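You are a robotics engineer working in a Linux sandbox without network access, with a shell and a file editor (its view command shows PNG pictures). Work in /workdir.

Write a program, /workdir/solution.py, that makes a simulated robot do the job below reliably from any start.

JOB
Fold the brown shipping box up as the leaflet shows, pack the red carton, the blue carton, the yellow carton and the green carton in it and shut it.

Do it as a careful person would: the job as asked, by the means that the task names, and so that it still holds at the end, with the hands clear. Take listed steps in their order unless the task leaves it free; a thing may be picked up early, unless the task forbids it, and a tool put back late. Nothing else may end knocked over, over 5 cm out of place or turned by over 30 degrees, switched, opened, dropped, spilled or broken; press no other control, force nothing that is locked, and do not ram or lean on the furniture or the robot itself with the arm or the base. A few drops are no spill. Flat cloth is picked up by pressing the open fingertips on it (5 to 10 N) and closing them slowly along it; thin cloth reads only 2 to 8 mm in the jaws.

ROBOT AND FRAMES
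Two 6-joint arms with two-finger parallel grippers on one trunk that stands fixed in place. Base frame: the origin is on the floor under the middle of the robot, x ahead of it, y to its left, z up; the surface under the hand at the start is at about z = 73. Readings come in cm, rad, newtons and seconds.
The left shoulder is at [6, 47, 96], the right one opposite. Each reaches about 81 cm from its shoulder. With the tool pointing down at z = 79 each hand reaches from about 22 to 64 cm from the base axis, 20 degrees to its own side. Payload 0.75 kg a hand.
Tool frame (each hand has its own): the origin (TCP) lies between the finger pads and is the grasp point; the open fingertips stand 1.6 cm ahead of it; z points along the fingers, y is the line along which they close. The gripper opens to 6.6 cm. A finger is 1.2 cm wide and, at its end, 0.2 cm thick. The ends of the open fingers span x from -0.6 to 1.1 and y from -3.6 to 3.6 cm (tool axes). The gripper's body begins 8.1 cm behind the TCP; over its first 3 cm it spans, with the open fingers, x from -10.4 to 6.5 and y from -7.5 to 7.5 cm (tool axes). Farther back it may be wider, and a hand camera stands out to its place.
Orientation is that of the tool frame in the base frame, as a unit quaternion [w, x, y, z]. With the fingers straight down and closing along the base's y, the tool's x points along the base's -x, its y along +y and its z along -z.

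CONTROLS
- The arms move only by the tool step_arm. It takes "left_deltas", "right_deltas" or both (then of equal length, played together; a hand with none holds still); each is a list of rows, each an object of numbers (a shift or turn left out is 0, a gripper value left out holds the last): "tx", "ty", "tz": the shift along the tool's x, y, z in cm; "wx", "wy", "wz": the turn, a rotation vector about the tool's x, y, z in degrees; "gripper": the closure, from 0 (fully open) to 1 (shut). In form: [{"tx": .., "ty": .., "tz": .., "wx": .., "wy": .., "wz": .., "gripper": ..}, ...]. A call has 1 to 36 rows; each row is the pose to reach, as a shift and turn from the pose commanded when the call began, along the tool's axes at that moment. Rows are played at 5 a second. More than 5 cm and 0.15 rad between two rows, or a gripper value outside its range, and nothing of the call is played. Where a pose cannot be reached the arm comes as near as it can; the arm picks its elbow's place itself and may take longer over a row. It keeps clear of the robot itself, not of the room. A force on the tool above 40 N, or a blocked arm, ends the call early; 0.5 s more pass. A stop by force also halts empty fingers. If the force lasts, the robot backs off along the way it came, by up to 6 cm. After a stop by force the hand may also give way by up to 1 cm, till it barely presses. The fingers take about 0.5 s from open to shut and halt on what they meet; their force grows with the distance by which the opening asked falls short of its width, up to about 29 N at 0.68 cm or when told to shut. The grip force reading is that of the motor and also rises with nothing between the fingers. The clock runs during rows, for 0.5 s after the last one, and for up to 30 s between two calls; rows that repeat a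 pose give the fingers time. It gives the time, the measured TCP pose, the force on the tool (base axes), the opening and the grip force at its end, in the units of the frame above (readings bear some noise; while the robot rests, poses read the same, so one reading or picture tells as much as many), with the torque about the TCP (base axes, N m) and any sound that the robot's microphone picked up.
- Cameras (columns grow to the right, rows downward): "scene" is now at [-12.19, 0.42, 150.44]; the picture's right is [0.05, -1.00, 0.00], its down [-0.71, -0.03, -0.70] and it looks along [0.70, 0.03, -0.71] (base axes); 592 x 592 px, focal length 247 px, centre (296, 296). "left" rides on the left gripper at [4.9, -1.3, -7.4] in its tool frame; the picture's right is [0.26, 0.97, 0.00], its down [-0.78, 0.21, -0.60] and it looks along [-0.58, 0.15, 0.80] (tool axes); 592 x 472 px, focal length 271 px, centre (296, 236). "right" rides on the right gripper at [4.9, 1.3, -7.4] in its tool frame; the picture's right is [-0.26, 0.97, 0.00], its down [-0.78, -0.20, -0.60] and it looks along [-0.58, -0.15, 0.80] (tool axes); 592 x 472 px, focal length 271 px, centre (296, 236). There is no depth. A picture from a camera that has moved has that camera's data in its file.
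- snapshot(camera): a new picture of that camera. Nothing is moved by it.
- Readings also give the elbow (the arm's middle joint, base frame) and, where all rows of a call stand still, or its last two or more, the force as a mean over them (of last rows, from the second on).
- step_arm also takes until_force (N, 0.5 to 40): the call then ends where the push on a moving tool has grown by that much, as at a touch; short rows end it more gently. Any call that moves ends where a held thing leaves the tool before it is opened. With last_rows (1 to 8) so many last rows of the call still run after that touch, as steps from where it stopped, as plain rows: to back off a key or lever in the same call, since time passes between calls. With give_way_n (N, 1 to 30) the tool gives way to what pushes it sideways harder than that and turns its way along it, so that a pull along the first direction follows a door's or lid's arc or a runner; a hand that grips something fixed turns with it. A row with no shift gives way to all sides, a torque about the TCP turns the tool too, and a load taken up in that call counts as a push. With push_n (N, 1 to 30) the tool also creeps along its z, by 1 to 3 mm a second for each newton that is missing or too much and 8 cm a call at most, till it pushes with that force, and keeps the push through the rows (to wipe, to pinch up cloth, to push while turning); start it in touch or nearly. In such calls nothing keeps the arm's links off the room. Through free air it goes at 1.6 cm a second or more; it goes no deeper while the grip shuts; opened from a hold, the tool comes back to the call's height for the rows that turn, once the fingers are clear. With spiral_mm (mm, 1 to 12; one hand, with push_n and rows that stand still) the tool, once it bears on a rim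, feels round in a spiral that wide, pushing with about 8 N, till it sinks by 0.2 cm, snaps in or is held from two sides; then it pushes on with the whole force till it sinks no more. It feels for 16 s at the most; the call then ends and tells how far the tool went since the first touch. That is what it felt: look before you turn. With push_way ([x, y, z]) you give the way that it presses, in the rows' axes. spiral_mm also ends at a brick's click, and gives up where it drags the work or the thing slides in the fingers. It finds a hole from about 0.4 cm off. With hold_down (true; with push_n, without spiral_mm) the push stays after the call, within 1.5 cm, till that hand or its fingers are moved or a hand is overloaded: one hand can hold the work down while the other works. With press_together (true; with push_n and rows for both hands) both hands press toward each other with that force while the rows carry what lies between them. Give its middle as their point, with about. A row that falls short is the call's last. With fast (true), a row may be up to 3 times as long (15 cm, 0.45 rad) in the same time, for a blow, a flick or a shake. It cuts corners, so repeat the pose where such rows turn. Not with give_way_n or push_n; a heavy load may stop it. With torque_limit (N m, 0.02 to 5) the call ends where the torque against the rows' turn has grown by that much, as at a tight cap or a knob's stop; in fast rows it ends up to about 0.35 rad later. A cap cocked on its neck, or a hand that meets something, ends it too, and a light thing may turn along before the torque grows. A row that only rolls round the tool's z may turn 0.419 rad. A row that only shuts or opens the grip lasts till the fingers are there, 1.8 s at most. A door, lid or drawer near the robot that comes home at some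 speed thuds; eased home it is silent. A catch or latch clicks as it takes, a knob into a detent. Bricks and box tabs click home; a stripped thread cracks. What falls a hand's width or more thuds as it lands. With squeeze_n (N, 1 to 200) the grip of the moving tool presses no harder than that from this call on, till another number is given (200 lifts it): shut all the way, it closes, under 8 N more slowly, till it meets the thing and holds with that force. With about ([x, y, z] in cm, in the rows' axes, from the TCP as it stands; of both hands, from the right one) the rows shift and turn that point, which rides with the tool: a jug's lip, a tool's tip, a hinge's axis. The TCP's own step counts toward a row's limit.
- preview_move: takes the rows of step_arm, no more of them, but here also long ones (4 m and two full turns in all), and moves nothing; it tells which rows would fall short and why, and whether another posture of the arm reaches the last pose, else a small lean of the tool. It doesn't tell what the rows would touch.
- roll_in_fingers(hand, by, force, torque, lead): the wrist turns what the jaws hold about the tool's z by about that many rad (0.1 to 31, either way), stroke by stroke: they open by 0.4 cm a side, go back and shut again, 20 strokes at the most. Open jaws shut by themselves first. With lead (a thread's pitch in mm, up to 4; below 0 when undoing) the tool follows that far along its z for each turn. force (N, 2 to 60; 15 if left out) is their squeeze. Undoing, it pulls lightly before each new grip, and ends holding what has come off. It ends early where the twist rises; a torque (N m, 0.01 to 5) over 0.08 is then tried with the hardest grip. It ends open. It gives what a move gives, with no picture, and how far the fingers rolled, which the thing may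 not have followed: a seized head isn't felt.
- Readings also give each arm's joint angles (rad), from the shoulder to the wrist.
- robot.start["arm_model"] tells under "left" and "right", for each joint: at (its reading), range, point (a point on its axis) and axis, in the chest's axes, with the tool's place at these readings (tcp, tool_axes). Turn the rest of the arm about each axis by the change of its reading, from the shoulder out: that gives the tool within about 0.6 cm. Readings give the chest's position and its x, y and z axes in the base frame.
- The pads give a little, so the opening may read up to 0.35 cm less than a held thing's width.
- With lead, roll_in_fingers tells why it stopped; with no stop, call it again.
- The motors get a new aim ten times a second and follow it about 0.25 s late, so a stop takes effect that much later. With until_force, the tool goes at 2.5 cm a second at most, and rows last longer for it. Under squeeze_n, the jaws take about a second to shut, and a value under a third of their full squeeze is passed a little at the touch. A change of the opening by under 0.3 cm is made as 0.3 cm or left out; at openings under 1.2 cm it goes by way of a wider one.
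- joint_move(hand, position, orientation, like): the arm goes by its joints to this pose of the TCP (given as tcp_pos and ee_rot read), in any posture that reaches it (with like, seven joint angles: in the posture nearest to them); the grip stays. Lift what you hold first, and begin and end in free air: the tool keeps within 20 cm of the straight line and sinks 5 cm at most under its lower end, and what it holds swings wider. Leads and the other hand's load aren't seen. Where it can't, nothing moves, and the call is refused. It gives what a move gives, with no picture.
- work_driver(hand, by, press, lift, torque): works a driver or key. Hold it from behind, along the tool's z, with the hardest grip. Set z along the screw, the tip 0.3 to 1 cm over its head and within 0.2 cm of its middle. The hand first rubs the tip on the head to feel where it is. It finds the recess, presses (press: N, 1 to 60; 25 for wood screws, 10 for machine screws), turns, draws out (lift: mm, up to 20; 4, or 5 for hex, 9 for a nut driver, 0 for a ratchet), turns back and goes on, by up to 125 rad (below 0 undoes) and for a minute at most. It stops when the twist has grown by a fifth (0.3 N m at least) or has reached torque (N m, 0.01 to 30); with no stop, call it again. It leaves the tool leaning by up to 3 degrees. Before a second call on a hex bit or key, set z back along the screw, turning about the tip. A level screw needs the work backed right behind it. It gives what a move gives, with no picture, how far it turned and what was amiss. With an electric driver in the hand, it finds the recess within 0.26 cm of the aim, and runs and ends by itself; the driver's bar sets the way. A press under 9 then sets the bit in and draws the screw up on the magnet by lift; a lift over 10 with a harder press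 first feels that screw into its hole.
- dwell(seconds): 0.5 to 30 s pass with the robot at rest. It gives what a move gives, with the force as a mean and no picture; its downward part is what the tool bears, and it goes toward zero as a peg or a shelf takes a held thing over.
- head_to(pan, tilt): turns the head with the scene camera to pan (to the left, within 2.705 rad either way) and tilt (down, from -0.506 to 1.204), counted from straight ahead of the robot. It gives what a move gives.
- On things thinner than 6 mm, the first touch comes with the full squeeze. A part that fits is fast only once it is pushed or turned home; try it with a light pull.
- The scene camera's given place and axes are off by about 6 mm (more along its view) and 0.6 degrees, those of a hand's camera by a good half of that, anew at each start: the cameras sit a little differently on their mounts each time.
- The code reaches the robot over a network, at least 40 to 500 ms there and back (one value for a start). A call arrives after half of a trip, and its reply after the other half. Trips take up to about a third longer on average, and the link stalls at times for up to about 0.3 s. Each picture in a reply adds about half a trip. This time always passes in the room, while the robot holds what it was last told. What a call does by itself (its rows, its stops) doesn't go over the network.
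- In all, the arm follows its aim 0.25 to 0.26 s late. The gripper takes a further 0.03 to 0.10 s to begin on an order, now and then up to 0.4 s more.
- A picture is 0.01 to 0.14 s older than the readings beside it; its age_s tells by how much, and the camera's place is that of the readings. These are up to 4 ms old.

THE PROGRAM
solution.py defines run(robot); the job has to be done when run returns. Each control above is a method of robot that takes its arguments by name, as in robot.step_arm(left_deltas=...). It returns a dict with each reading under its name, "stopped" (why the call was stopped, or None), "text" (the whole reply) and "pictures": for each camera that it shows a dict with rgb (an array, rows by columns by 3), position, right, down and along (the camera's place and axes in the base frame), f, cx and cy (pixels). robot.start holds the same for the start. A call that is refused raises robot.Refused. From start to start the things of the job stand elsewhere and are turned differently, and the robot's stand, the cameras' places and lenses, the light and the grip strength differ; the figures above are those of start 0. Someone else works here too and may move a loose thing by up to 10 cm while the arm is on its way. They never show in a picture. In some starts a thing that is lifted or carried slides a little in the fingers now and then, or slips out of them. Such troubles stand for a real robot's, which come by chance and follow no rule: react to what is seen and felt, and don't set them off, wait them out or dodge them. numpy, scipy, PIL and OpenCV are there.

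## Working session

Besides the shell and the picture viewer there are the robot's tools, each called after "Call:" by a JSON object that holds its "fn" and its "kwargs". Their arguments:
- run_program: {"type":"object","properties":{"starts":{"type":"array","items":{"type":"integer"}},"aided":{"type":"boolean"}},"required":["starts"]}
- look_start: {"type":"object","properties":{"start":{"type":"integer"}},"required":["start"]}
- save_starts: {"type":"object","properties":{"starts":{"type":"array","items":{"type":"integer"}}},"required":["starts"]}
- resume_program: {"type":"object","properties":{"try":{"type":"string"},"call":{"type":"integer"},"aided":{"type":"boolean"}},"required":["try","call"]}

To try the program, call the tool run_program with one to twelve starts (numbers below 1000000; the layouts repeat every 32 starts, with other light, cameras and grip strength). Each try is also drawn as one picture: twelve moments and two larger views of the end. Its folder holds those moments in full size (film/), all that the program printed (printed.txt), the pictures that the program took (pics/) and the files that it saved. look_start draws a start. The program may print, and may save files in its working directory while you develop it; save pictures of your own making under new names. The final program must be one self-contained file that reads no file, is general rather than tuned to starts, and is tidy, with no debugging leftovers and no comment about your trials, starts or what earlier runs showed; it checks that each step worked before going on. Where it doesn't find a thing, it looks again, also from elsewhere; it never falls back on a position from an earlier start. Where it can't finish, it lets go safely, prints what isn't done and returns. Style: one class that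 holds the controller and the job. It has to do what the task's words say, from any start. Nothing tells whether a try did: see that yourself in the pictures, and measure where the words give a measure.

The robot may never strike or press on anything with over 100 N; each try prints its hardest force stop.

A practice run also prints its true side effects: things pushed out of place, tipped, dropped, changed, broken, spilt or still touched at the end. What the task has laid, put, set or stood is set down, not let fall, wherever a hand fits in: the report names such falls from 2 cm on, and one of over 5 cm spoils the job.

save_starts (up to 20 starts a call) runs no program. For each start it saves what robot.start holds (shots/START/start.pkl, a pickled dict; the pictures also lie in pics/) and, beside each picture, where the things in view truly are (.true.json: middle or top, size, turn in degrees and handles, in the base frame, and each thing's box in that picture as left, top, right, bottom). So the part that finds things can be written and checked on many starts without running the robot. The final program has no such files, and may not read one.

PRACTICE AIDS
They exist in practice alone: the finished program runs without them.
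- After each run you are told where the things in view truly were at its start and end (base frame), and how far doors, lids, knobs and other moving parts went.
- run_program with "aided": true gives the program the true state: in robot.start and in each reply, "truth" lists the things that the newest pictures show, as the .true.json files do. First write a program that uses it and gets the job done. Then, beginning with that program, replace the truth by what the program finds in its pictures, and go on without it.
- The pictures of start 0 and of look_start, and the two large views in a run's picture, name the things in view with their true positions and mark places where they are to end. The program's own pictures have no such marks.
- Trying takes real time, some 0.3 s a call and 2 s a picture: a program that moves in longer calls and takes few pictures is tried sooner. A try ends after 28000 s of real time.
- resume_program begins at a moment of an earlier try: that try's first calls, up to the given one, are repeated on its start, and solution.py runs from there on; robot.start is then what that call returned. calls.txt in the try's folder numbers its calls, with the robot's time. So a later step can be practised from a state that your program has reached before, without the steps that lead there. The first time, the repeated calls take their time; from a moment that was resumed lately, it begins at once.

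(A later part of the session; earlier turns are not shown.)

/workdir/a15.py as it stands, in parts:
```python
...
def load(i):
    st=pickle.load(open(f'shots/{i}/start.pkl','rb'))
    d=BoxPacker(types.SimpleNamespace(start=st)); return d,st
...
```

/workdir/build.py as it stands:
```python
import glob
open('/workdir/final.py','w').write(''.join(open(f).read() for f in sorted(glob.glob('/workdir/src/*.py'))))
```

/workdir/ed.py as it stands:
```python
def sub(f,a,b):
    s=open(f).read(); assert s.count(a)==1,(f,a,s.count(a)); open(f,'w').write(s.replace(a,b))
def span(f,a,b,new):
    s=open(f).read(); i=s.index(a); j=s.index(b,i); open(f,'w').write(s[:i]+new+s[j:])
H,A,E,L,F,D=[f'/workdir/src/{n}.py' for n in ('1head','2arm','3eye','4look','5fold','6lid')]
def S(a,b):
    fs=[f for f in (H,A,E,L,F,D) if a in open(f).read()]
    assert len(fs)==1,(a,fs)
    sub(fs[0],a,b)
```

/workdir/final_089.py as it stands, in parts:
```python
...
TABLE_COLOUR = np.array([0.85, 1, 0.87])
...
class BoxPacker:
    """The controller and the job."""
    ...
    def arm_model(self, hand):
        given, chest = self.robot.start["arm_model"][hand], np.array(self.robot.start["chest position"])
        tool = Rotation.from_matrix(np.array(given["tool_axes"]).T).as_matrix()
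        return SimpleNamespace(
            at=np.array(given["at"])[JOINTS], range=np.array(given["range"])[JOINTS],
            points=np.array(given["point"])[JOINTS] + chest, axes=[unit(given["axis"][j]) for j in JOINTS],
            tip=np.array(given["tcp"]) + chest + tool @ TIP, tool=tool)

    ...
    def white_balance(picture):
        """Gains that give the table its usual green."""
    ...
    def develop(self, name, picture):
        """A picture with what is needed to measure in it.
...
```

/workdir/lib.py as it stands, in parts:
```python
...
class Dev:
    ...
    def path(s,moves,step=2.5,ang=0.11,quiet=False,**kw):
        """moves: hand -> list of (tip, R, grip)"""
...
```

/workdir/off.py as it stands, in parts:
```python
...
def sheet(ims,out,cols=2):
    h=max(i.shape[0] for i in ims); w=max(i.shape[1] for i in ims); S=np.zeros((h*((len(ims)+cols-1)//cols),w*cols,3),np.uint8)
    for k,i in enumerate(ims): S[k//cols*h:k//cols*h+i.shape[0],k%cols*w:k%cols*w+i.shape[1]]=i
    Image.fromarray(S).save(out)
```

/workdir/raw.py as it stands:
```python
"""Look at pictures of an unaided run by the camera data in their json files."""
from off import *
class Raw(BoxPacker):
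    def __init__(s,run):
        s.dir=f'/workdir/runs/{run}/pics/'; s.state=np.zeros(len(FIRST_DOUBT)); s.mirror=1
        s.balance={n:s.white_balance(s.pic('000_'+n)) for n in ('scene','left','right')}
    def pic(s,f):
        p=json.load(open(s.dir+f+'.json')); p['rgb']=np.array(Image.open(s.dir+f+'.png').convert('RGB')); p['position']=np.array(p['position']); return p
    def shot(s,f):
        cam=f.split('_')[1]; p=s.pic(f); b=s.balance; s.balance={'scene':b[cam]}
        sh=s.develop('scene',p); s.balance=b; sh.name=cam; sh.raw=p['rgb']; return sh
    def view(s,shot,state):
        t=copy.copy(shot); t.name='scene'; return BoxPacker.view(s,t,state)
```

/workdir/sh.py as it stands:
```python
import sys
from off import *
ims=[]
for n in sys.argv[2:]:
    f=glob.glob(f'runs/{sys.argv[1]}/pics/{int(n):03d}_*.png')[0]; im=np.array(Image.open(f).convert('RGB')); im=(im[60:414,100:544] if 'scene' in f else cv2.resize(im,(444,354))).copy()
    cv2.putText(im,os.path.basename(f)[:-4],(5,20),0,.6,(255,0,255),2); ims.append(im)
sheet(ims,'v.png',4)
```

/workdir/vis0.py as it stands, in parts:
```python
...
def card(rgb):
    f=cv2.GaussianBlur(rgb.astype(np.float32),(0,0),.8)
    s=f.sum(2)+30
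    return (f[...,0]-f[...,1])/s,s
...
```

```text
truly, at the start (base frame, cm): brown shipping box middle [42.0, 5.3, 73.1], turned -173.0 degrees; red carton middle [27.8, 31.9, 74.2], turned 52.0 degrees; brown shipping box inside top [42.0, 5.1, 73.3], turned -173.0 degrees; blue carton middle [64.8, 32.8, 74.2], turned -36.0 degrees; yellow carton middle [49.4, -34.1, 73.9], turned -43.0 degrees; green carton middle [45.2, -47.0, 74.1], turned -29.0 degrees; brown shipping box right lid wing middle [33.7, -16.9, 73.1], turned to 0.0 degrees (shut 90.0, open 0.0); brown shipping box right front ear middle [28.7, 14.4, 73.1], turned to -0.0 degrees (shut 90.0, open 0.0); brown shipping box right back ear middle [31.4, -6.7, 73.1], turned to 0.0 degrees (shut 90.0, open 0.0); brown shipping box front wall middle [40.7, 15.8, 73.1], turned to -0.0 degrees (shut 90.0, open 0.0); brown shipping box wall top middle [40.3, 18.5, 73.1], turned to -0.0 degrees (shut 90.0, open 0.0); brown shipping box right side middle [30.0, 3.8, 73.1], turned to 0.0 degrees (shut 90.0, open 0.0); brown shipping box lid middle [44.6, -15.2, 73.1], turned to 0.0 degrees (shut 90.0, open 0.0); brown shipping box inner wall middle [40.0, 21.2, 73.1], turned to 0.0 degrees (shut 90.0, open 0.0); brown shipping box back wall middle [43.4, -5.2, 73.1], turned to -0.0 degrees (shut 90.0, open 0.0); brown shipping box lid flap middle [45.8, -24.7, 73.1], turned to 0.0 degrees (shut 90.0, open 0.0)
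truly, at the end (base frame, cm): brown shipping box middle [39.8, 15.5, 73.1], turned -178.0 degrees; brown shipping box inside top [39.8, 15.3, 73.3], turned -178.0 degrees; brown shipping box wall top middle [39.5, 23.3, 78.0], turned to 90.0 degrees (shut 90.0, open 0.0); brown shipping box front wall middle [39.5, 23.7, 75.6], turned to 89.4 degrees (shut 90.0, open 0.0); brown shipping box inner wall middle [39.5, 22.9, 75.6], turned to 89.1 degrees (shut 90.0, open 0.0); brown shipping box lid flap middle [39.5, 22.5, 75.3], turned to 85.4 degrees (shut 90.0, open 0.0); brown shipping box right side middle [30.1, 15.1, 75.6], turned to 89.6 degrees (shut 90.0, open 0.0); brown shipping box right lid wing middle [30.8, 14.7, 75.8], turned to 94.3 degrees (shut 90.0, open 0.0); brown shipping box lid middle [39.8, 14.8, 77.6], turned to 94.4 degrees (shut 90.0, open 0.0); brown shipping box left side middle [49.5, 15.8, 75.6], turned to 89.6 degrees (shut 90.0, open 0.0); brown shipping box back wall middle [40.1, 7.2, 75.6], turned to 88.1 degrees (shut 90.0, open 0.0)
truly, parts that move: brown shipping box right lid wing turns from 90 (shut) to 0 (open) degrees: 0 at the start, 0 to 170.3 on the way, 94.3 at the end; brown shipping box right front ear turns from 90 (shut) to 0 (open) degrees: -0 at the start, -37.8 to 154 on the way, 89.6 at the end; brown shipping box right back ear turns from 90 (shut) to 0 (open) degrees: 0 at the start, -38.2 to 154.2 on the way, 89.5 at the end; brown shipping box front wall turns from 90 (shut) to 0 (open) degrees: -0 at the start, -0.1 to 90.5 on the way, 89.4 at the end; brown shipping box wall top turns from 90 (shut) to 0 (open) degrees: -0 at the start, -0 to 97.4 on the way, 90 at the end; brown shipping box right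 side turns from 90 (shut) to 0 (open) degrees: 0 at the start, 0 to 150.6 on the way, 89.6 at the end; brown shipping box lid turns from 90 (shut) to 0 (open) degrees: 0 at the start, -0.4 to 94.4 on the way, 94.4 at the end; brown shipping box inner wall turns from 90 (shut) to 0 (open) degrees: 0 at the start, 0 to 105.2 on the way, 89.1 at the end
raising the near wall: stopped in row 8 (left hand): the force on the tool passed its limit at 40 N (the readings are from after the stop); the commanded pose is now the measured one
The box is folded, packed and shut.

start 125: the program ran to its end; ended at 1858 s after 844 calls; force stops 0; side effects: none; picture: runs/089_start125/film.png
truly, at the start (base frame, cm): brown shipping box middle [38.5, 22.3, 73.1], turned -154.0 degrees; red carton middle [54.5, 52.8, 74.2], turned 162.0 degrees; brown shipping box inside top [38.6, 22.2, 73.3], turned -154.0 degrees; blue carton middle [35.9, 47.1, 74.2], turned -25.0 degrees; yellow carton middle [32.1, -14.8, 73.9], turned -41.0 degrees; green carton middle [30.7, -32.3, 74.1], turned 112.0 degrees; brown shipping box right back ear middle [32.3, 7.6, 73.1], turned to 0.0 degrees (shut 90.0, open 0.0); brown shipping box right lid wing middle [37.8, -1.3, 73.1], turned to 0.0 degrees (shut 90.0, open 0.0); brown shipping box right side middle [27.7, 17.0, 73.1], turned to 0.0 degrees (shut 90.0, open 0.0); brown shipping box back wall middle [43.2, 12.8, 73.1], turned to -0.0 degrees (shut 90.0, open 0.0); brown shipping box left front ear middle [44.6, 37.3, 73.1], turned to -0.0 degrees (shut 90.0, open 0.0); brown shipping box lid middle [47.6, 3.8, 73.1], turned to 0.0 degrees (shut 90.0, open 0.0); brown shipping box front wall middle [33.9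, 31.8, 73.1], turned to -0.0 degrees (shut 90.0, open 0.0); brown shipping box wall top middle [32.7, 34.3, 73.1], turned to -0.0 degrees (shut 90.0, open 0.0); brown shipping box inner wall middle [31.5, 36.7, 73.1], turned to 0.0 degrees (shut 90.0, open 0.0); brown shipping box left side middle [49.4, 27.6, 73.1], turned to 0.0 degrees (shut 90.0, open 0.0)
truly, at the end (base frame, cm): brown shipping box inside top [39.9, 15.2, 73.3], turned -177.0 degrees; brown shipping box wall top middle [39.5, 23.2, 78.0], turned to 89.5 degrees (shut 90.0, open 0.0); brown shipping box front wall middle [39.5, 23.5, 75.6], turned to 89.4 degrees (shut 90.0, open 0.0); brown shipping box inner wall middle [39.6, 22.8, 75.6], turned to 89.6 degrees (shut 90.0, open 0.0); brown shipping box lid flap middle [39.6, 22.5, 75.4], turned to 87.8 degrees (shut 90.0, open 0.0); brown shipping box right side middle [30.2, 14.9, 75.6], turned to 89.4 degrees (shut 90.0, open 0.0); brown shipping box right lid wing middle [30.9, 14.7, 75.8], turned to 94.2 degrees (shut 90.0, open 0.0); brown shipping box lid middle [39.9, 14.9, 77.6], turned to 92.4 degrees (shut 90.0, open 0.0); brown shipping box right back ear middle [33.3, 7.2, 75.6], turned to 89.6 degrees (shut 90.0, open 0.0); brown shipping box left side middle [49.6, 15.8, 75.6], turned to 89.4 degrees (shut 90.0, open 0.0); brown shipping box back wall middle [40.3, 7.2, 75.6], turned to 90.0 degrees (shut 90.0, open 0.0)
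truly, parts that move: brown shipping box right back ear turns from 90 (shut) to 0 (open) degrees: 0 at the start, -32.3 to 153.8 on the way, 89.6 at the end; brown shipping box right lid wing turns from 90 (shut) to 0 (open) degrees: 0 at the start, 0 to 170.9 on the way, 94.2 at the end; brown shipping box right side turns from 90 (shut) to 0 (open) degrees: 0 at the start, 0 to 148.9 on the way, 89.4 at the end; brown shipping box back wall turns from 90 (shut) to 0 (open) degrees: -0 at the start, -1.1 to 90.5 on the way, 90 at the end; brown shipping box left front ear turns from 90 (shut) to 0 (open) degrees: -0 at the start, -26.5 to 153.5 on the way, 89.6 at the end; brown shipping box lid turns from 90 (shut) to 0 (open) degrees: 0 at the start, -0.3 to 92.4 on the way, 92.4 at the end; brown shipping box front wall turns from 90 (shut) to 0 (open) degrees: -0 at the start, -0.1 to 90.3 on the way, 89.4 at the end; brown shipping box wall top turns from 90 (shut) to 0 (open) degrees: -0 at the start, -0 to 97.4 on the way, 89.5 at the end
raising the near wall: the box is not where it was
raising the near wall: the box is not where it was
raising the far wall: the box is not where it was
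raising the far wall: the box is not where it was
folding the near back ear: the box is not where it was
folding the near back ear: the box is not where it was
folding the near back ear: the box is not where it was
rolling the front wall: the box is not where it was
rolling the front wall: the box is not where it was
The box is folded, packed and shut.

start 108: the program ran to its end; ended at 1474 s after 665 calls; force stops 0; side effects: none; picture: runs/089_start108/film.png
truly, at the start (base frame, cm): brown shipping box middle [43.4, 12.7, 73.1], turned -15.0 degrees; red carton middle [31.5, 41.8, 74.2], turned -56.0 degrees; brown shipping box inside top [43.5, 12.9, 73.3], turned -15.0 degrees; blue carton middle [53.4, 49.7, 74.2], turned 154.0 degrees; yellow carton middle [32.7, -24.8, 73.9], turned 22.0 degrees; green carton middle [47.5, -12.8, 74.1], turned 48.0 degrees; brown shipping box left lid wing middle [38.0, 35.8, 73.1], turned to 0.0 degrees (shut 90.0, open 0.0); brown shipping box left back ear middle [34.4, 25.9, 73.1], turned to 0.0 degrees (shut 90.0, open 0.0); brown shipping box left front ear middle [29.0, 5.4, 73.1], turned to -0.0 degrees (shut 90.0, open 0.0); brown shipping box inner wall middle [39.4, -2.8, 73.1], turned to 0.0 degrees (shut 90.0, open 0.0); brown shipping box lid middle [48.6, 32.7, 73.1], turned to 0.0 degrees (shut 90.0, open 0.0); brown shipping box wall top middle [40.1, -0.2, 73.1], turned to -0.0 degrees (shut 90.0, open 0.0); brown shipping box back wall middle [46.1, 22.9, 73.1], turned to -0.0 degrees (shut 90.0, open 0.0); brown shipping box left side middle [31.7, 15.8, 73.1], turned to 0.0 degrees (shut 90.0, open 0.0); brown shipping box front wall middle [40.7, 2.5, 73.1], turned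 to -0.0 degrees (shut 90.0, open 0.0); brown shipping box lid flap middle [51.1, 41.9, 73.1], turned to 0.0 degrees (shut 90.0, open 0.0)
truly, at the end (base frame, cm): brown shipping box middle [39.7, -15.7, 73.1], turned -3.0 degrees; red carton middle [43.2, -13.3, 74.5], turned 87.0 degrees; blue carton middle [37.1, -12.8, 74.5], turned 177.0 degrees; yellow carton middle [43.9, -19.2, 74.2], turned -3.0 degrees; green carton middle [35.9, -18.7, 74.4], turned 177.0 degrees; brown shipping box wall top middle [39.3, -23.5, 78.0], turned to 89.4 degrees (shut 90.0, open 0.0); brown shipping box front wall middle [39.3, -23.9, 75.6], turned to 89.4 degrees (shut 90.0, open 0.0); brown shipping box inner wall middle [39.3, -23.1, 75.6], turned to 89.8 degrees (shut 90.0, open 0.0); brown shipping box lid flap middle [39.3, -22.8, 75.3], turned to 86.5 degrees (shut 90.0, open 0.0); brown shipping box left side middle [30.1, -15.2, 75.6], turned to 89.5 degrees (shut 90.0, open 0.0); brown shipping box left lid wing middle [30.7, -14.8, 75.8], turned to 94.9 degrees (shut 90.0, open 0.0); brown shipping box right front ear middle [46.0, -23.9, 75.6], turned to 89.6 degrees (shut 90.0, open 0.0); brown shipping box lid middle [39.7, -15.1, 77.6], turned to 93.5 degrees (shut 90.0, open 0.0); brown shipping box right lid wing middle [48.8, -15.8, 75.8], turned to 94.3 degrees (shut 90.0, open 0.0); brown shipping box left back ear middle [33.2, -7.5, 75.6], turned to 89.5 degrees (shut 90.0, open 0.0); brown shipping box right side middle [49.4, -16.2, 75.6], turned to 89.5 degrees (shut 90.0, open 0.0)
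truly, parts that move: brown shipping box left lid wing turns from 90 (shut) to 0 (open) degrees: 0 at the start, 0 to 170.6 on the way, 94.9 at the end; brown shipping box left back ear turns from 90 (shut) to 0 (open) degrees: 0 at the start, -30.3 to 154.1 on the way, 89.5 at the end; brown shipping box left front ear turns from 90 (shut) to 0 (open) degrees: -0 at the start, -30 to 154.1 on the way, 89.6 at the end; brown shipping box inner wall turns from 90 (shut) to 0 (open) degrees: 0 at the start, 0 to 109.5 on the way, 89.8 at the end; brown shipping box lid turns from 90 (shut) to 0 (open) degrees: 0 at the start, -2 to 93.5 on the way, 93.5 at the end; brown shipping box wall top turns from 90 (shut) to 0 (open) degrees: -0 at the start, -0 to 97.5 on the way, 89.4 at the end; brown shipping box back wall turns from 90 (shut) to 0 (open) degrees: -0 at the start, -1 to 90.5 on the way, 89 at the end; brown shipping box left side turns from 90 (shut) to 0 (open) degrees: 0 at the start, 0 to 148.5 on the way, 89.5 at the end
The box is folded, packed and shut.
```

```bash
cd /workdir
ls runs/089_start120/pics | grep png | sort -n | tr '\n' ' '; python3 sh.py 089_start120 $(ls runs/089_start120/pics | grep png | sort -n | sed -n 4,19p | cut -d_ -f1)
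```

```text
000_left.png 000_right.png 000_scene.png 006_scene.png 009_left.png 012_left.png 015_left.png 018_left.png 021_left.png 024_left.png 028_right.png 031_right.png 034_right.png 037_right.png 040_right.png 043_right.png 045_scene.png 048_left.png 051_left.png 054_left.png 056_left.png 059_left.png 062_left.png 066_right.png 069_right.png 071_right.png 074_right.png 077_right.png 079_right.png 082_scene.png 084_left.png 087_left.png 089_left.png 092_left.png 094_left.png 097_left.png 100_right.png 103_right.png 105_right.png 108_right.png 110_right.png 112_right.png 
```

View /workdir/v.png

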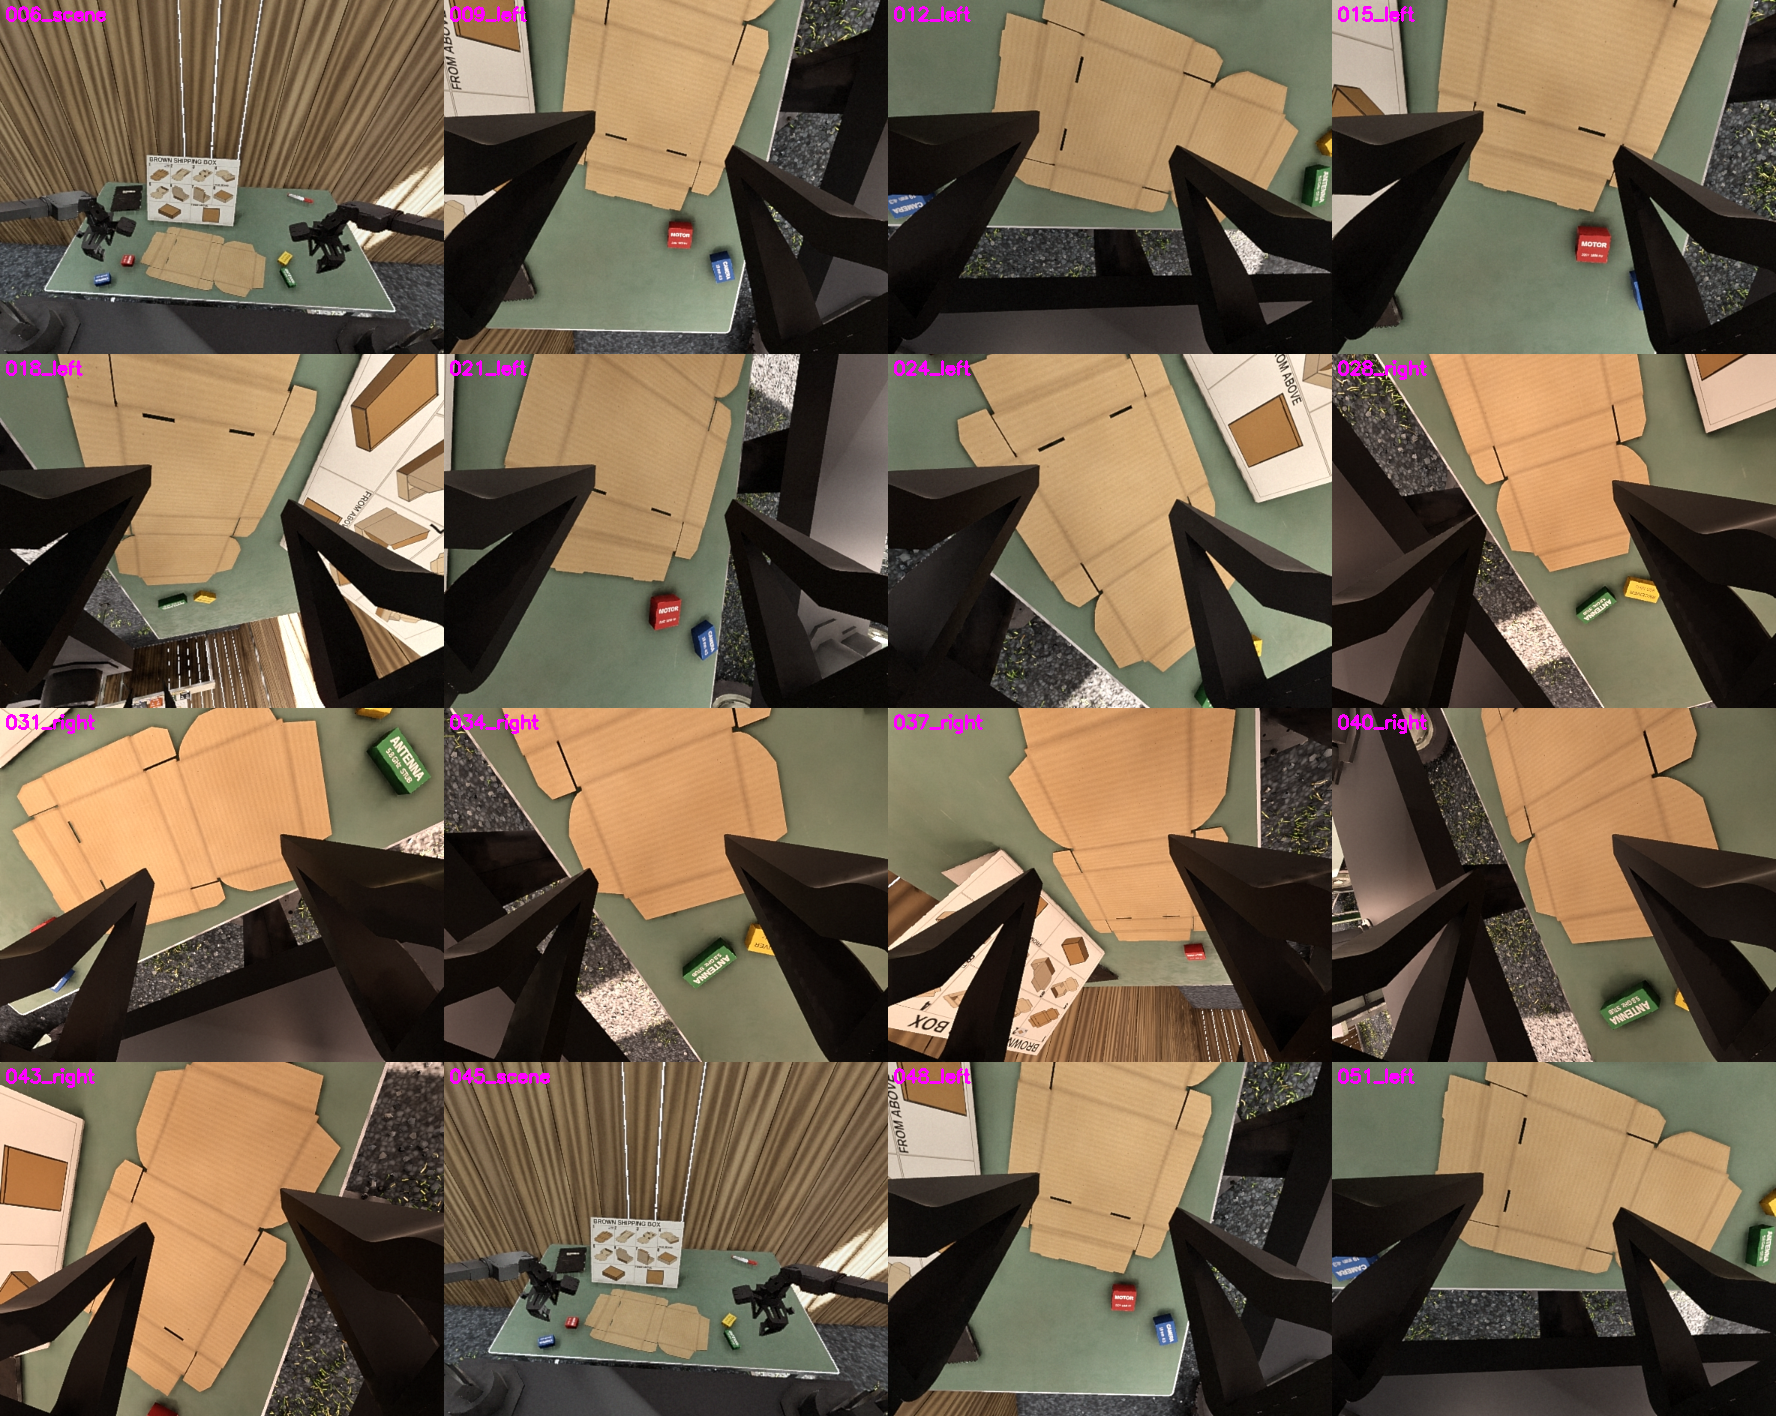

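```bash
cd /workdir; cat > a32.py <<'EOF'
from raw import *
ims=[]
for run,fs in (('089_start120',['000_right','028_right','031_right']),('089_start125',['000_right','000_left','000_scene'])):
    d=Raw(run); print(run,d.balance)
    for f in fs:
        sh=d.shot(f); ims+= [cv2.resize(sh.raw,(444,354)),cv2.resize(np.repeat(((sh.card[...,None]+1.3)*98).astype(np.uint8),3,2),(444,354))]
d=Raw('089_start120'); r=d.pic('031_right')['rgb']; print(r[200:220,30:60].mean((0,1)),r[120:140,540:570].mean((0,1)),r[130:150,200:230].mean((0,1)))
sheet(ims,'v.png',4)
EOF
python3 a32.py
```

```text
089_start120 {'scene': array([0.96, 1.  , 1.03]), 'left': array([0.92, 1.  , 1.06]), 'right': array([1., 1., 1.])}
089_start125 {'scene': array([0.96, 1.  , 1.04]), 'left': array([0.94, 1.  , 1.06]), 'right': array([0.95, 1.  , 1.08])}
[200.51 171.   123.21] [124.64 120.54  92.01] [247.4  181.62 121.64]
```

View /workdir/v.png

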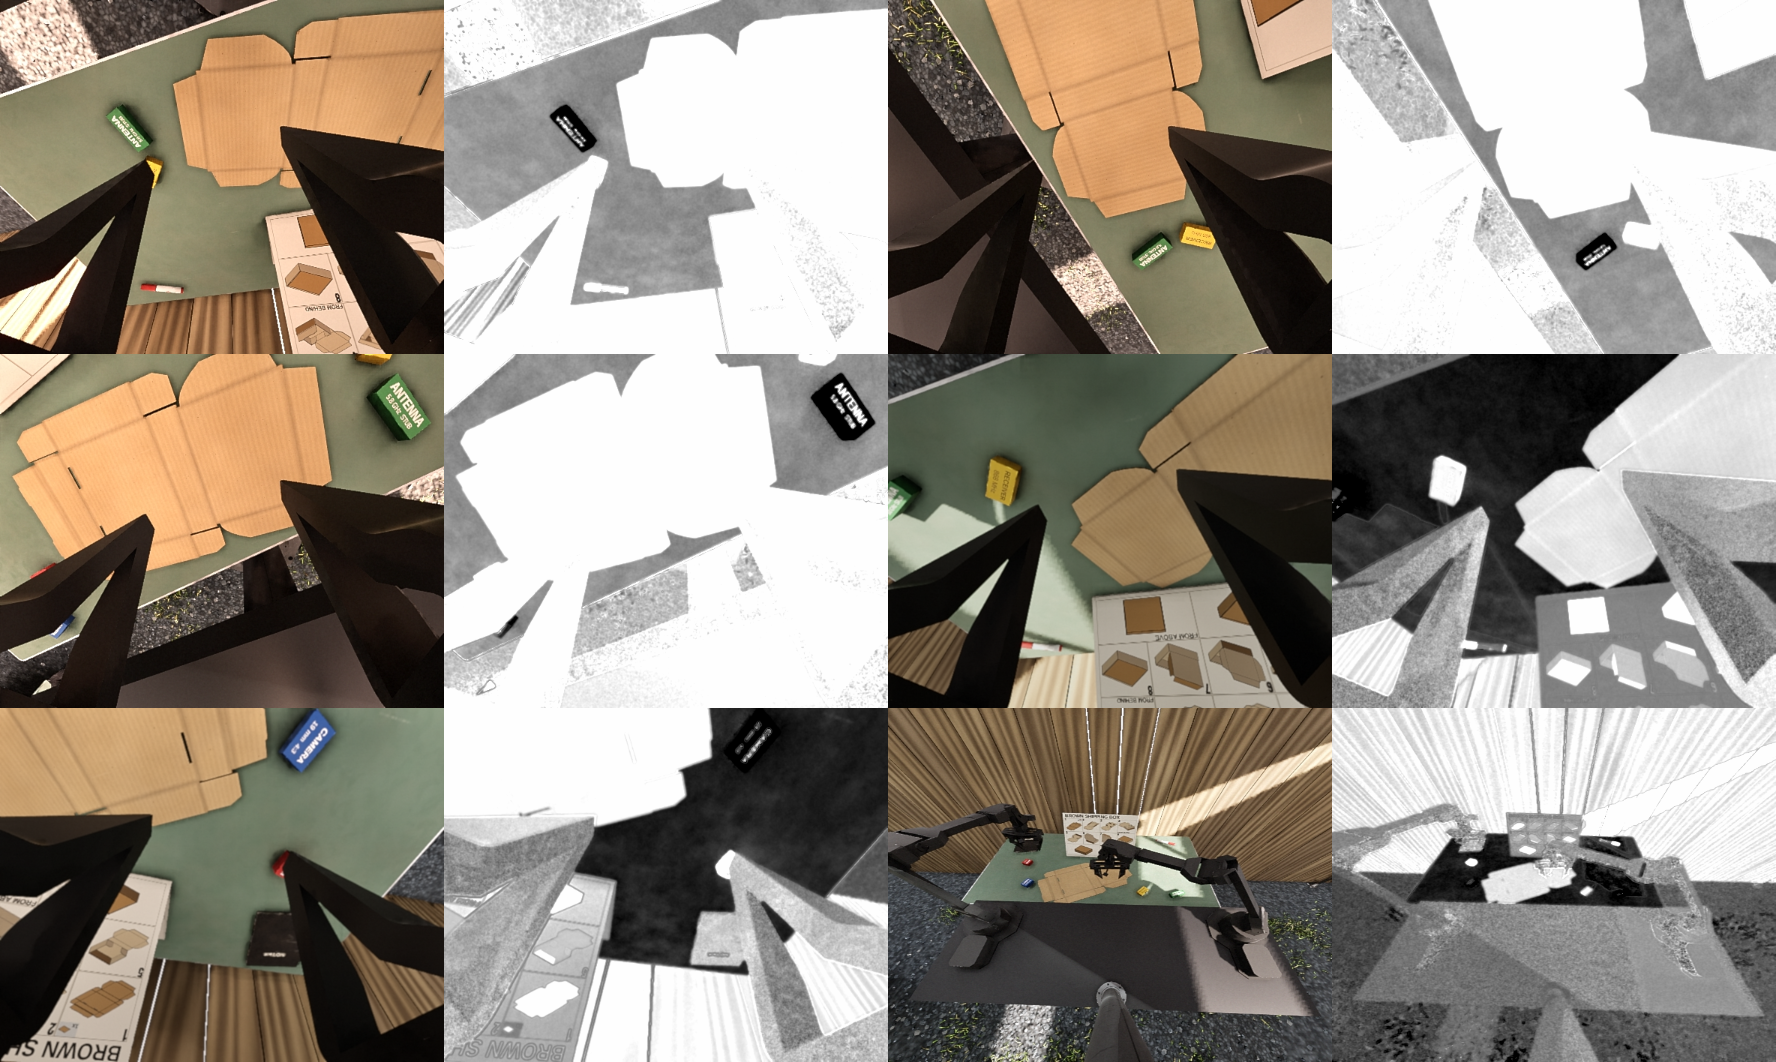

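Call:
{"fn": "save_starts", "kwargs": {"starts": [2000,2001,2002,2003,2004,2005,2006,2007,2008,2009,2010,2011,2012,2013,2014,2015,2016,2017,2018,2019]}}

```text
shots/2000: start.pkl, pics/000_scene.true.json, pics/000_right.true.json, pics/000_left.true.json
shots/2001: start.pkl, pics/000_scene.true.json, pics/000_right.true.json, pics/000_left.true.json
shots/2002: start.pkl, pics/000_scene.true.json, pics/000_right.true.json, pics/000_left.true.json
shots/2003: start.pkl, pics/000_scene.true.json, pics/000_right.true.json, pics/000_left.true.json
shots/2004: start.pkl, pics/000_scene.true.json, pics/000_right.true.json, pics/000_left.true.json
shots/2005: start.pkl, pics/000_scene.true.json, pics/000_right.true.json, pics/000_left.true.json
shots/2006: start.pkl, pics/000_scene.true.json, pics/000_right.true.json, pics/000_left.true.json
shots/2007: start.pkl, pics/000_scene.true.json, pics/000_right.true.json, pics/000_left.true.json
shots/2008: start.pkl, pics/000_scene.true.json, pics/000_right.true.json, pics/000_left.true.json
shots/2009: start.pkl, pics/000_scene.true.json, pics/000_right.true.json, pics/000_left.true.json
shots/2010: start.pkl, pics/000_scene.true.json, pics/000_right.true.json, pics/000_left.true.json
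shots/2011: start.pkl, pics/000_scene.true.json, pics/000_right.true.json, pics/000_left.true.json
shots/2012: start.pkl, pics/000_scene.true.json, pics/000_right.true.json, pics/000_left.true.json
shots/2013: start.pkl, pics/000_scene.true.json, pics/000_right.true.json, pics/000_left.true.json
shots/2014: start.pkl, pics/000_scene.true.json, pics/000_right.true.json, pics/000_left.true.json
shots/2015: start.pkl, pics/000_scene.true.json, pics/000_right.true.json, pics/000_left.true.json
shots/2016: start.pkl, pics/000_scene.true.json, pics/000_right.true.json, pics/000_left.true.json
shots/2017: start.pkl, pics/000_scene.true.json, pics/000_right.true.json, pics/000_left.true.json
shots/2018: start.pkl, pics/000_scene.true.json, pics/000_right.true.json, pics/000_left.true.json
shots/2019: start.pkl, pics/000_scene.true.json, pics/000_right.true.json, pics/000_left.true.json
```

Call:
{"fn": "save_starts", "kwargs": {"starts": [2020,2021,2022,2023,2024,2025,2026,2027,2028,2029,2030,2031,2032,2033,2034,2035,2036,2037,2038,2039]}}

```text
shots/2020: start.pkl, pics/000_scene.true.json, pics/000_right.true.json, pics/000_left.true.json
shots/2021: start.pkl, pics/000_scene.true.json, pics/000_right.true.json, pics/000_left.true.json
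shots/2022: start.pkl, pics/000_scene.true.json, pics/000_right.true.json, pics/000_left.true.json
shots/2023: start.pkl, pics/000_scene.true.json, pics/000_right.true.json, pics/000_left.true.json
shots/2024: start.pkl, pics/000_scene.true.json, pics/000_right.true.json, pics/000_left.true.json
shots/2025: start.pkl, pics/000_scene.true.json, pics/000_right.true.json, pics/000_left.true.json
shots/2026: start.pkl, pics/000_scene.true.json, pics/000_right.true.json, pics/000_left.true.json
shots/2027: start.pkl, pics/000_scene.true.json, pics/000_right.true.json, pics/000_left.true.json
shots/2028: start.pkl, pics/000_scene.true.json, pics/000_right.true.json, pics/000_left.true.json
shots/2029: start.pkl, pics/000_scene.true.json, pics/000_right.true.json, pics/000_left.true.json
shots/2030: start.pkl, pics/000_scene.true.json, pics/000_right.true.json, pics/000_left.true.json
shots/2031: start.pkl, pics/000_scene.true.json, pics/000_right.true.json, pics/000_left.true.json
shots/2032: start.pkl, pics/000_scene.true.json, pics/000_right.true.json, pics/000_left.true.json
shots/2033: start.pkl, pics/000_scene.true.json, pics/000_right.true.json, pics/000_left.true.json
shots/2034: start.pkl, pics/000_scene.true.json, pics/000_right.true.json, pics/000_left.true.json
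shots/2035: start.pkl, pics/000_scene.true.json, pics/000_right.true.json, pics/000_left.true.json
shots/2036: start.pkl, pics/000_scene.true.json, pics/000_right.true.json, pics/000_left.true.json
shots/2037: start.pkl, pics/000_scene.true.json, pics/000_right.true.json, pics/000_left.true.json
shots/2038: start.pkl, pics/000_scene.true.json, pics/000_right.true.json, pics/000_left.true.json
shots/2039: start.pkl, pics/000_scene.true.json, pics/000_right.true.json, pics/000_left.true.json
```

Call:
{"fn": "save_starts", "kwargs": {"starts": [2040,2041,2042,2043,2044,2045,2046,2047,2048,2049,2050,2051,2052,2053,2054,2055,2056,2057,120,125]}}

```text
shots/2040: start.pkl, pics/000_scene.true.json, pics/000_right.true.json, pics/000_left.true.json
shots/2041: start.pkl, pics/000_scene.true.json, pics/000_right.true.json, pics/000_left.true.json
shots/2042: start.pkl, pics/000_scene.true.json, pics/000_right.true.json, pics/000_left.true.json
shots/2043: start.pkl, pics/000_scene.true.json, pics/000_right.true.json, pics/000_left.true.json
shots/2044: start.pkl, pics/000_scene.true.json, pics/000_right.true.json, pics/000_left.true.json
shots/2045: start.pkl, pics/000_scene.true.json, pics/000_right.true.json, pics/000_left.true.json
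shots/2046: start.pkl, pics/000_scene.true.json, pics/000_right.true.json, pics/000_left.true.json
shots/2047: start.pkl, pics/000_scene.true.json, pics/000_right.true.json, pics/000_left.true.json
shots/2048: start.pkl, pics/000_scene.true.json, pics/000_right.true.json, pics/000_left.true.json
shots/2049: start.pkl, pics/000_scene.true.json, pics/000_right.true.json, pics/000_left.true.json
shots/2050: start.pkl, pics/000_scene.true.json, pics/000_right.true.json, pics/000_left.true.json
shots/2051: start.pkl, pics/000_scene.true.json, pics/000_right.true.json, pics/000_left.true.json
shots/2052: start.pkl, pics/000_scene.true.json, pics/000_right.true.json, pics/000_left.true.json
shots/2053: start.pkl, pics/000_scene.true.json, pics/000_right.true.json, pics/000_left.true.json
shots/2054: start.pkl, pics/000_scene.true.json, pics/000_right.true.json, pics/000_left.true.json
shots/2055: start.pkl, pics/000_scene.true.json, pics/000_right.true.json, pics/000_left.true.json
shots/2056: start.pkl, pics/000_scene.true.json, pics/000_right.true.json, pics/000_left.true.json
shots/2057: start.pkl, pics/000_scene.true.json, pics/000_right.true.json, pics/000_left.true.json
shots/120: start.pkl, pics/000_scene.true.json, pics/000_right.true.json, pics/000_left.true.json
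shots/125: start.pkl, pics/000_scene.true.json, pics/000_right.true.json, pics/000_left.true.json
```

```bash
cd /workdir; cat a15.py | head -30; ls runs/089_start125/pics | grep png | sort -n | tr '\n' ' ' | sed 's/.png//g; s/_left/L/g; s/_right/R/g; s/_scene/S/g'
```

```text
from off import *
import types
def load(i):
    st=pickle.load(open(f'shots/{i}/start.pkl','rb'))
    d=BoxPacker(types.SimpleNamespace(start=st)); return d,st
def truth(i):
    T={}
    for c in ('scene','left','right'):
        t=json.load(open(f'shots/{i}/pics/000_{c}.true.json')); t=t['things'] if isinstance(t,dict) and 'things' in t else t
        for x in t: T[x['name']]=x
    return T
def masks(d,sh,state):
    v=d.view(sh,state); m=d.cover(d.solids(state)[0],v.project,sh.card.shape)
    k=5 if sh.name=='scene' else 15
    inner=cv2.erode(m,np.ones((k,k)))>0; ring=(cv2.dilate(m,np.ones((3*k,3*k)))>0)&~(cv2.dilate(m,np.ones((k,k)))>0)
    return inner,ring
if __name__=='__main__':
  D=[]
  for i in list(range(32))+list(range(1000,1060)):
    d,st=load(i)
    sh={c:d.develop(c,st['pictures'][c]) for c in ('scene','left','right')}
    ok=d.find_blank(sh['scene'])
    for c,s in sh.items():
        state=d.state.copy()
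        if c!='scene':
            f=d.match_box(s,d.search(s,d.state,8,range(-9,10,3))[1]); state=f.state
            if f.support<30: continue
        a,b=masks(d,s,state); raw=cv2.GaussianBlur(st['pictures'][c]['rgb'].astype(np.float32),(0,0),.7)
        good=(s.card!=0)&(raw.sum(2)>200)
        D.append((f'{i} {c}',d.balance[c],raw[a&good][::3],raw[b&good]))
000L 000R 000S 006S 008L 011L 014L 017L 019L 022L 026R 029R 032R 035R 038R 040R 043S 044S 046L 049S 051R 054R 065R 067S 069R 072R 082R 085S 088L 091R 102S 104L 109L 110S 113R 124S 126L 130R 132L 150L 152S 154L 156L 159L 161S 163L 165L 169L 171S 173L 175L 180L 183R 193S 195L 197L 207L 209S 211L 213L 215L 225L 228L 237L 240R 248L 251L 259L 262S 264L 266L 275L 277S 279L 282R 291L 294R 298L 308L 310L 312L 323L 325L 327L 338L 340L 342L 344S 346L 348L 351L 362L 365R 373L 375L 377S 379L 382L 391L 395R 399L 407L 411L 419L 426R 435L 438L 440S 442L 445L 447S 449L 452L 454S 456L 459L 463R 472R 475R 483R 490R 499L 502R 507L 513S 515L 517S 519L 522R 527L 539L 543R 547L 555S 557L 560R 564L 565S 583L 586L 589L 596R 598R 607R 610R 613R 621R 624R 627R 634R 637R 639R 647R 649R 653R 662R 664R 666R 675R 682L 691L 694L 696S 698L 701R 704L 706S 708L 717L 719S 721L 731L 733S 735R 737S 739L 742R 745L 748R 751L 754R 756S 758R 760S 762L 765R 768L 771R 773S 775R 783S 784S 786R 788R 797R 799S 801R 811R 813S 815R 824R 827L 829S 831L 837R 840R 848L 859S 861L 864L 873L 876L 880L 894S 896L 
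```

```bash
cd /workdir; cat > /tmp/e.py <<'EOF'
import sys; sys.path.insert(0,'/workdir')
from ed import *
S('''        """Gains that give the table its usual green."""''','''        """Gains that give the table, the least red of the large surfaces in view, its usual green."""''')
S('''        colours = colours[(abs(colours.sum(1) - 360) < 180) & (colours[:, 0] < 0.97 * colours[:, 1])]
        return TABLE_COLOUR / np.median(colours / colours[:, 1:2], 0) if len(colours) > 50 else np.ones(3)
''','''        colours = colours[abs(colours.sum(1) - 350) < 200]
        tints = colours / np.maximum(colours[:, 1:2], 1)
        tints = tints[(abs(tints[:, 0] - 0.89) < 0.24) & (tints[:, 0] * tints[:, 2] < 0.88)]
        if len(tints) < 50:
            return np.ones(3)
        return TABLE_COLOUR / np.median(tints[tints[:, 0] < 1.1 * np.percentile(tints[:, 0], 15)], 0)
''')
EOF
python3 /tmp/e.py && python3 build.py; cat > a33.py <<'EOF'
from off import *
import final_089
rows=[]
files=sorted(glob.glob('shots/*/pics/000_*.png'))+sorted(glob.glob('runs/08[389]_*/pics/000_*.png'))
for f in files:
    p=json.load(open(f[:-3]+'json')); p['rgb']=np.array(Image.open(f).convert('RGB')); p['position']=np.array(p['position'])
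    rows.append((f,BoxPacker.white_balance(p),final_089.BoxPacker.white_balance(p),p))
N=np.array([r[1] for r in rows]); O=np.array([r[2] for r in rows]); print(len(rows))
print(np.percentile(N,[0,1,5,50,95,99,100],axis=0).T)
ims=[]
for f,n,o,p in sorted(rows,key=lambda r:-abs(r[1]-r[2]).max())[:10]+[r for r in rows if (r[1]==1).all()][:6]:
    print(f,n,o); d=BoxPacker.__new__(BoxPacker); d.balance={'scene':n}; sh=d.develop('scene',p)
    ims+=[cv2.resize(p['rgb'],(222,177)),cv2.resize(np.repeat(((sh.card[...,None]+1.3)*98).astype(np.uint8),3,2),(222,177))]
print('fallbacks',sum((r[1]==1).all() for r in rows),sum((r[2]==1).all() for r in rows))
sheet(ims,'v.png',8)
EOF
python3 a33.py
```

```text
564
[[0.83 0.89 0.93 1.01 1.08 1.11 1.24]
 [1.   1.   1.   1.   1.   1.   1.  ]
 [0.83 0.89 0.92 1.   1.08 1.11 1.15]]
shots/120/pics/000_right.png [0.83 1.   1.13] [1. 1. 1.]
runs/089_start120/pics/000_right.png [0.83 1.   1.13] [1. 1. 1.]
shots/26/pics/000_scene.png [1.   1.   1.03] [0.92 1.   1.01]
shots/2039/pics/000_scene.png [1.08 1.   0.94] [1.02 1.   0.94]
shots/1019/pics/000_scene.png [1.04 1.   0.97] [1.02 1.   0.97]
shots/2013/pics/000_right.png [1.02 1.   0.97] [1.   1.   0.97]
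shots/2024/pics/000_scene.png [1.04 1.   1.  ] [1.03 1.   1.  ]
runs/089_start123/pics/000_left.png [1.02 1.   0.99] [1.   1.   0.99]
shots/1037/pics/000_left.png [1.24 1.   0.83] [1.22 1.   0.83]
shots/2030/pics/000_right.png [0.87 1.   1.04] [0.89 1.   1.05]
fallbacks 0 2
```

View /workdir/v.png

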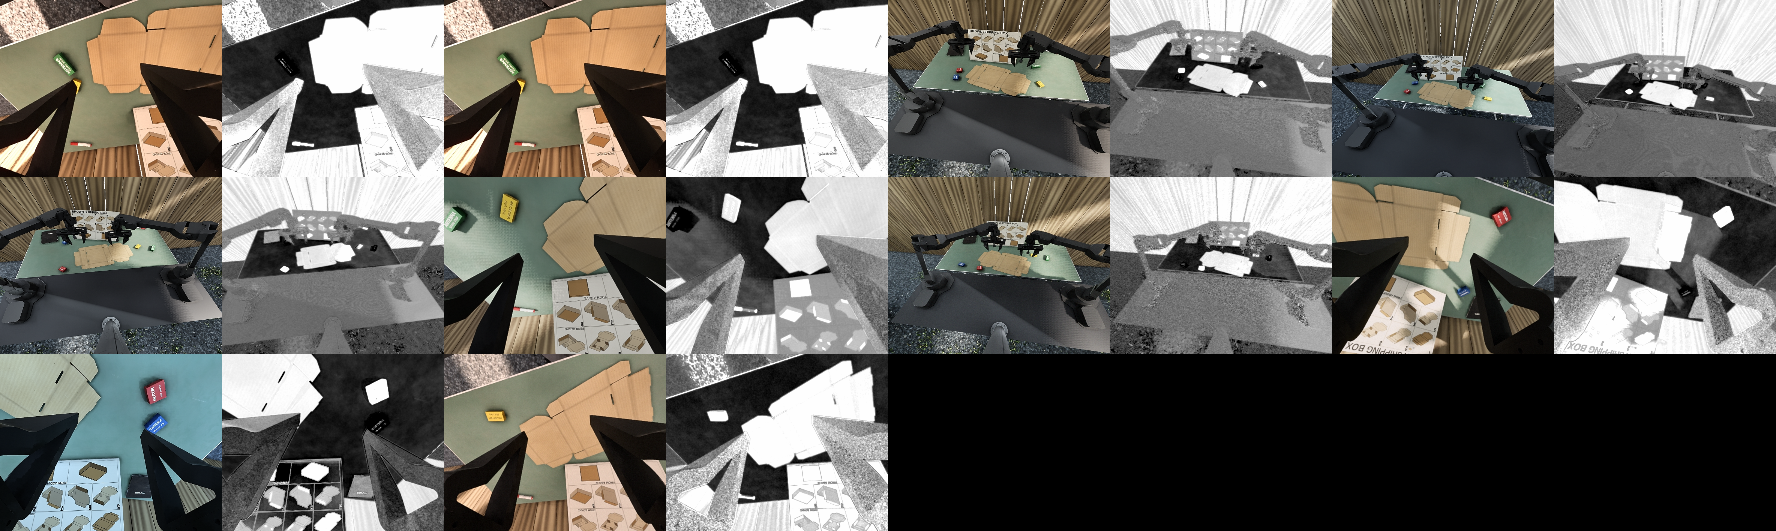

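```bash
cd /workdir; cat > /tmp/e.py <<'EOF'
import sys; sys.path.insert(0,'/workdir')
from ed import *
S('(abs(tints[:, 0] - 0.89) < 0.24)','(abs(tints[:, 0] - 0.87) < 0.27)')
S('tints[:, 0] < 1.1 * np.percentile(tints[:, 0], 15)','tints[:, 0] < 1.16 * np.percentile(tints[:, 0], 15)')
EOF
python3 /tmp/e.py && python3 build.py; python3 a33.py | head -12; python3 sh.py 089_start125 150 159 169 207 259 275 342 375 438 445 452 515
```

```text
564
[[0.83 0.89 0.93 1.01 1.08 1.11 1.24]
 [1.   1.   1.   1.   1.   1.   1.  ]
 [0.83 0.89 0.92 1.   1.08 1.11 1.14]]
shots/120/pics/000_right.png [0.83 1.   1.13] [1. 1. 1.]
runs/089_start120/pics/000_right.png [0.83 1.   1.13] [1. 1. 1.]
shots/2039/pics/000_scene.png [1.07 1.   0.94] [1.02 1.   0.94]
shots/16/pics/000_right.png [0.94 1.   1.14] [0.96 1.   1.15]
shots/1037/pics/000_left.png [1.24 1.   0.83] [1.22 1.   0.83]
shots/1019/pics/000_right.png [0.98 1.   0.95] [0.99 1.   0.96]
shots/2030/pics/000_right.png [0.87 1.   1.04] [0.89 1.   1.05]
shots/1003/pics/000_right.png [0.87 1.   1.1 ] [0.88 1.   1.1 ]
```

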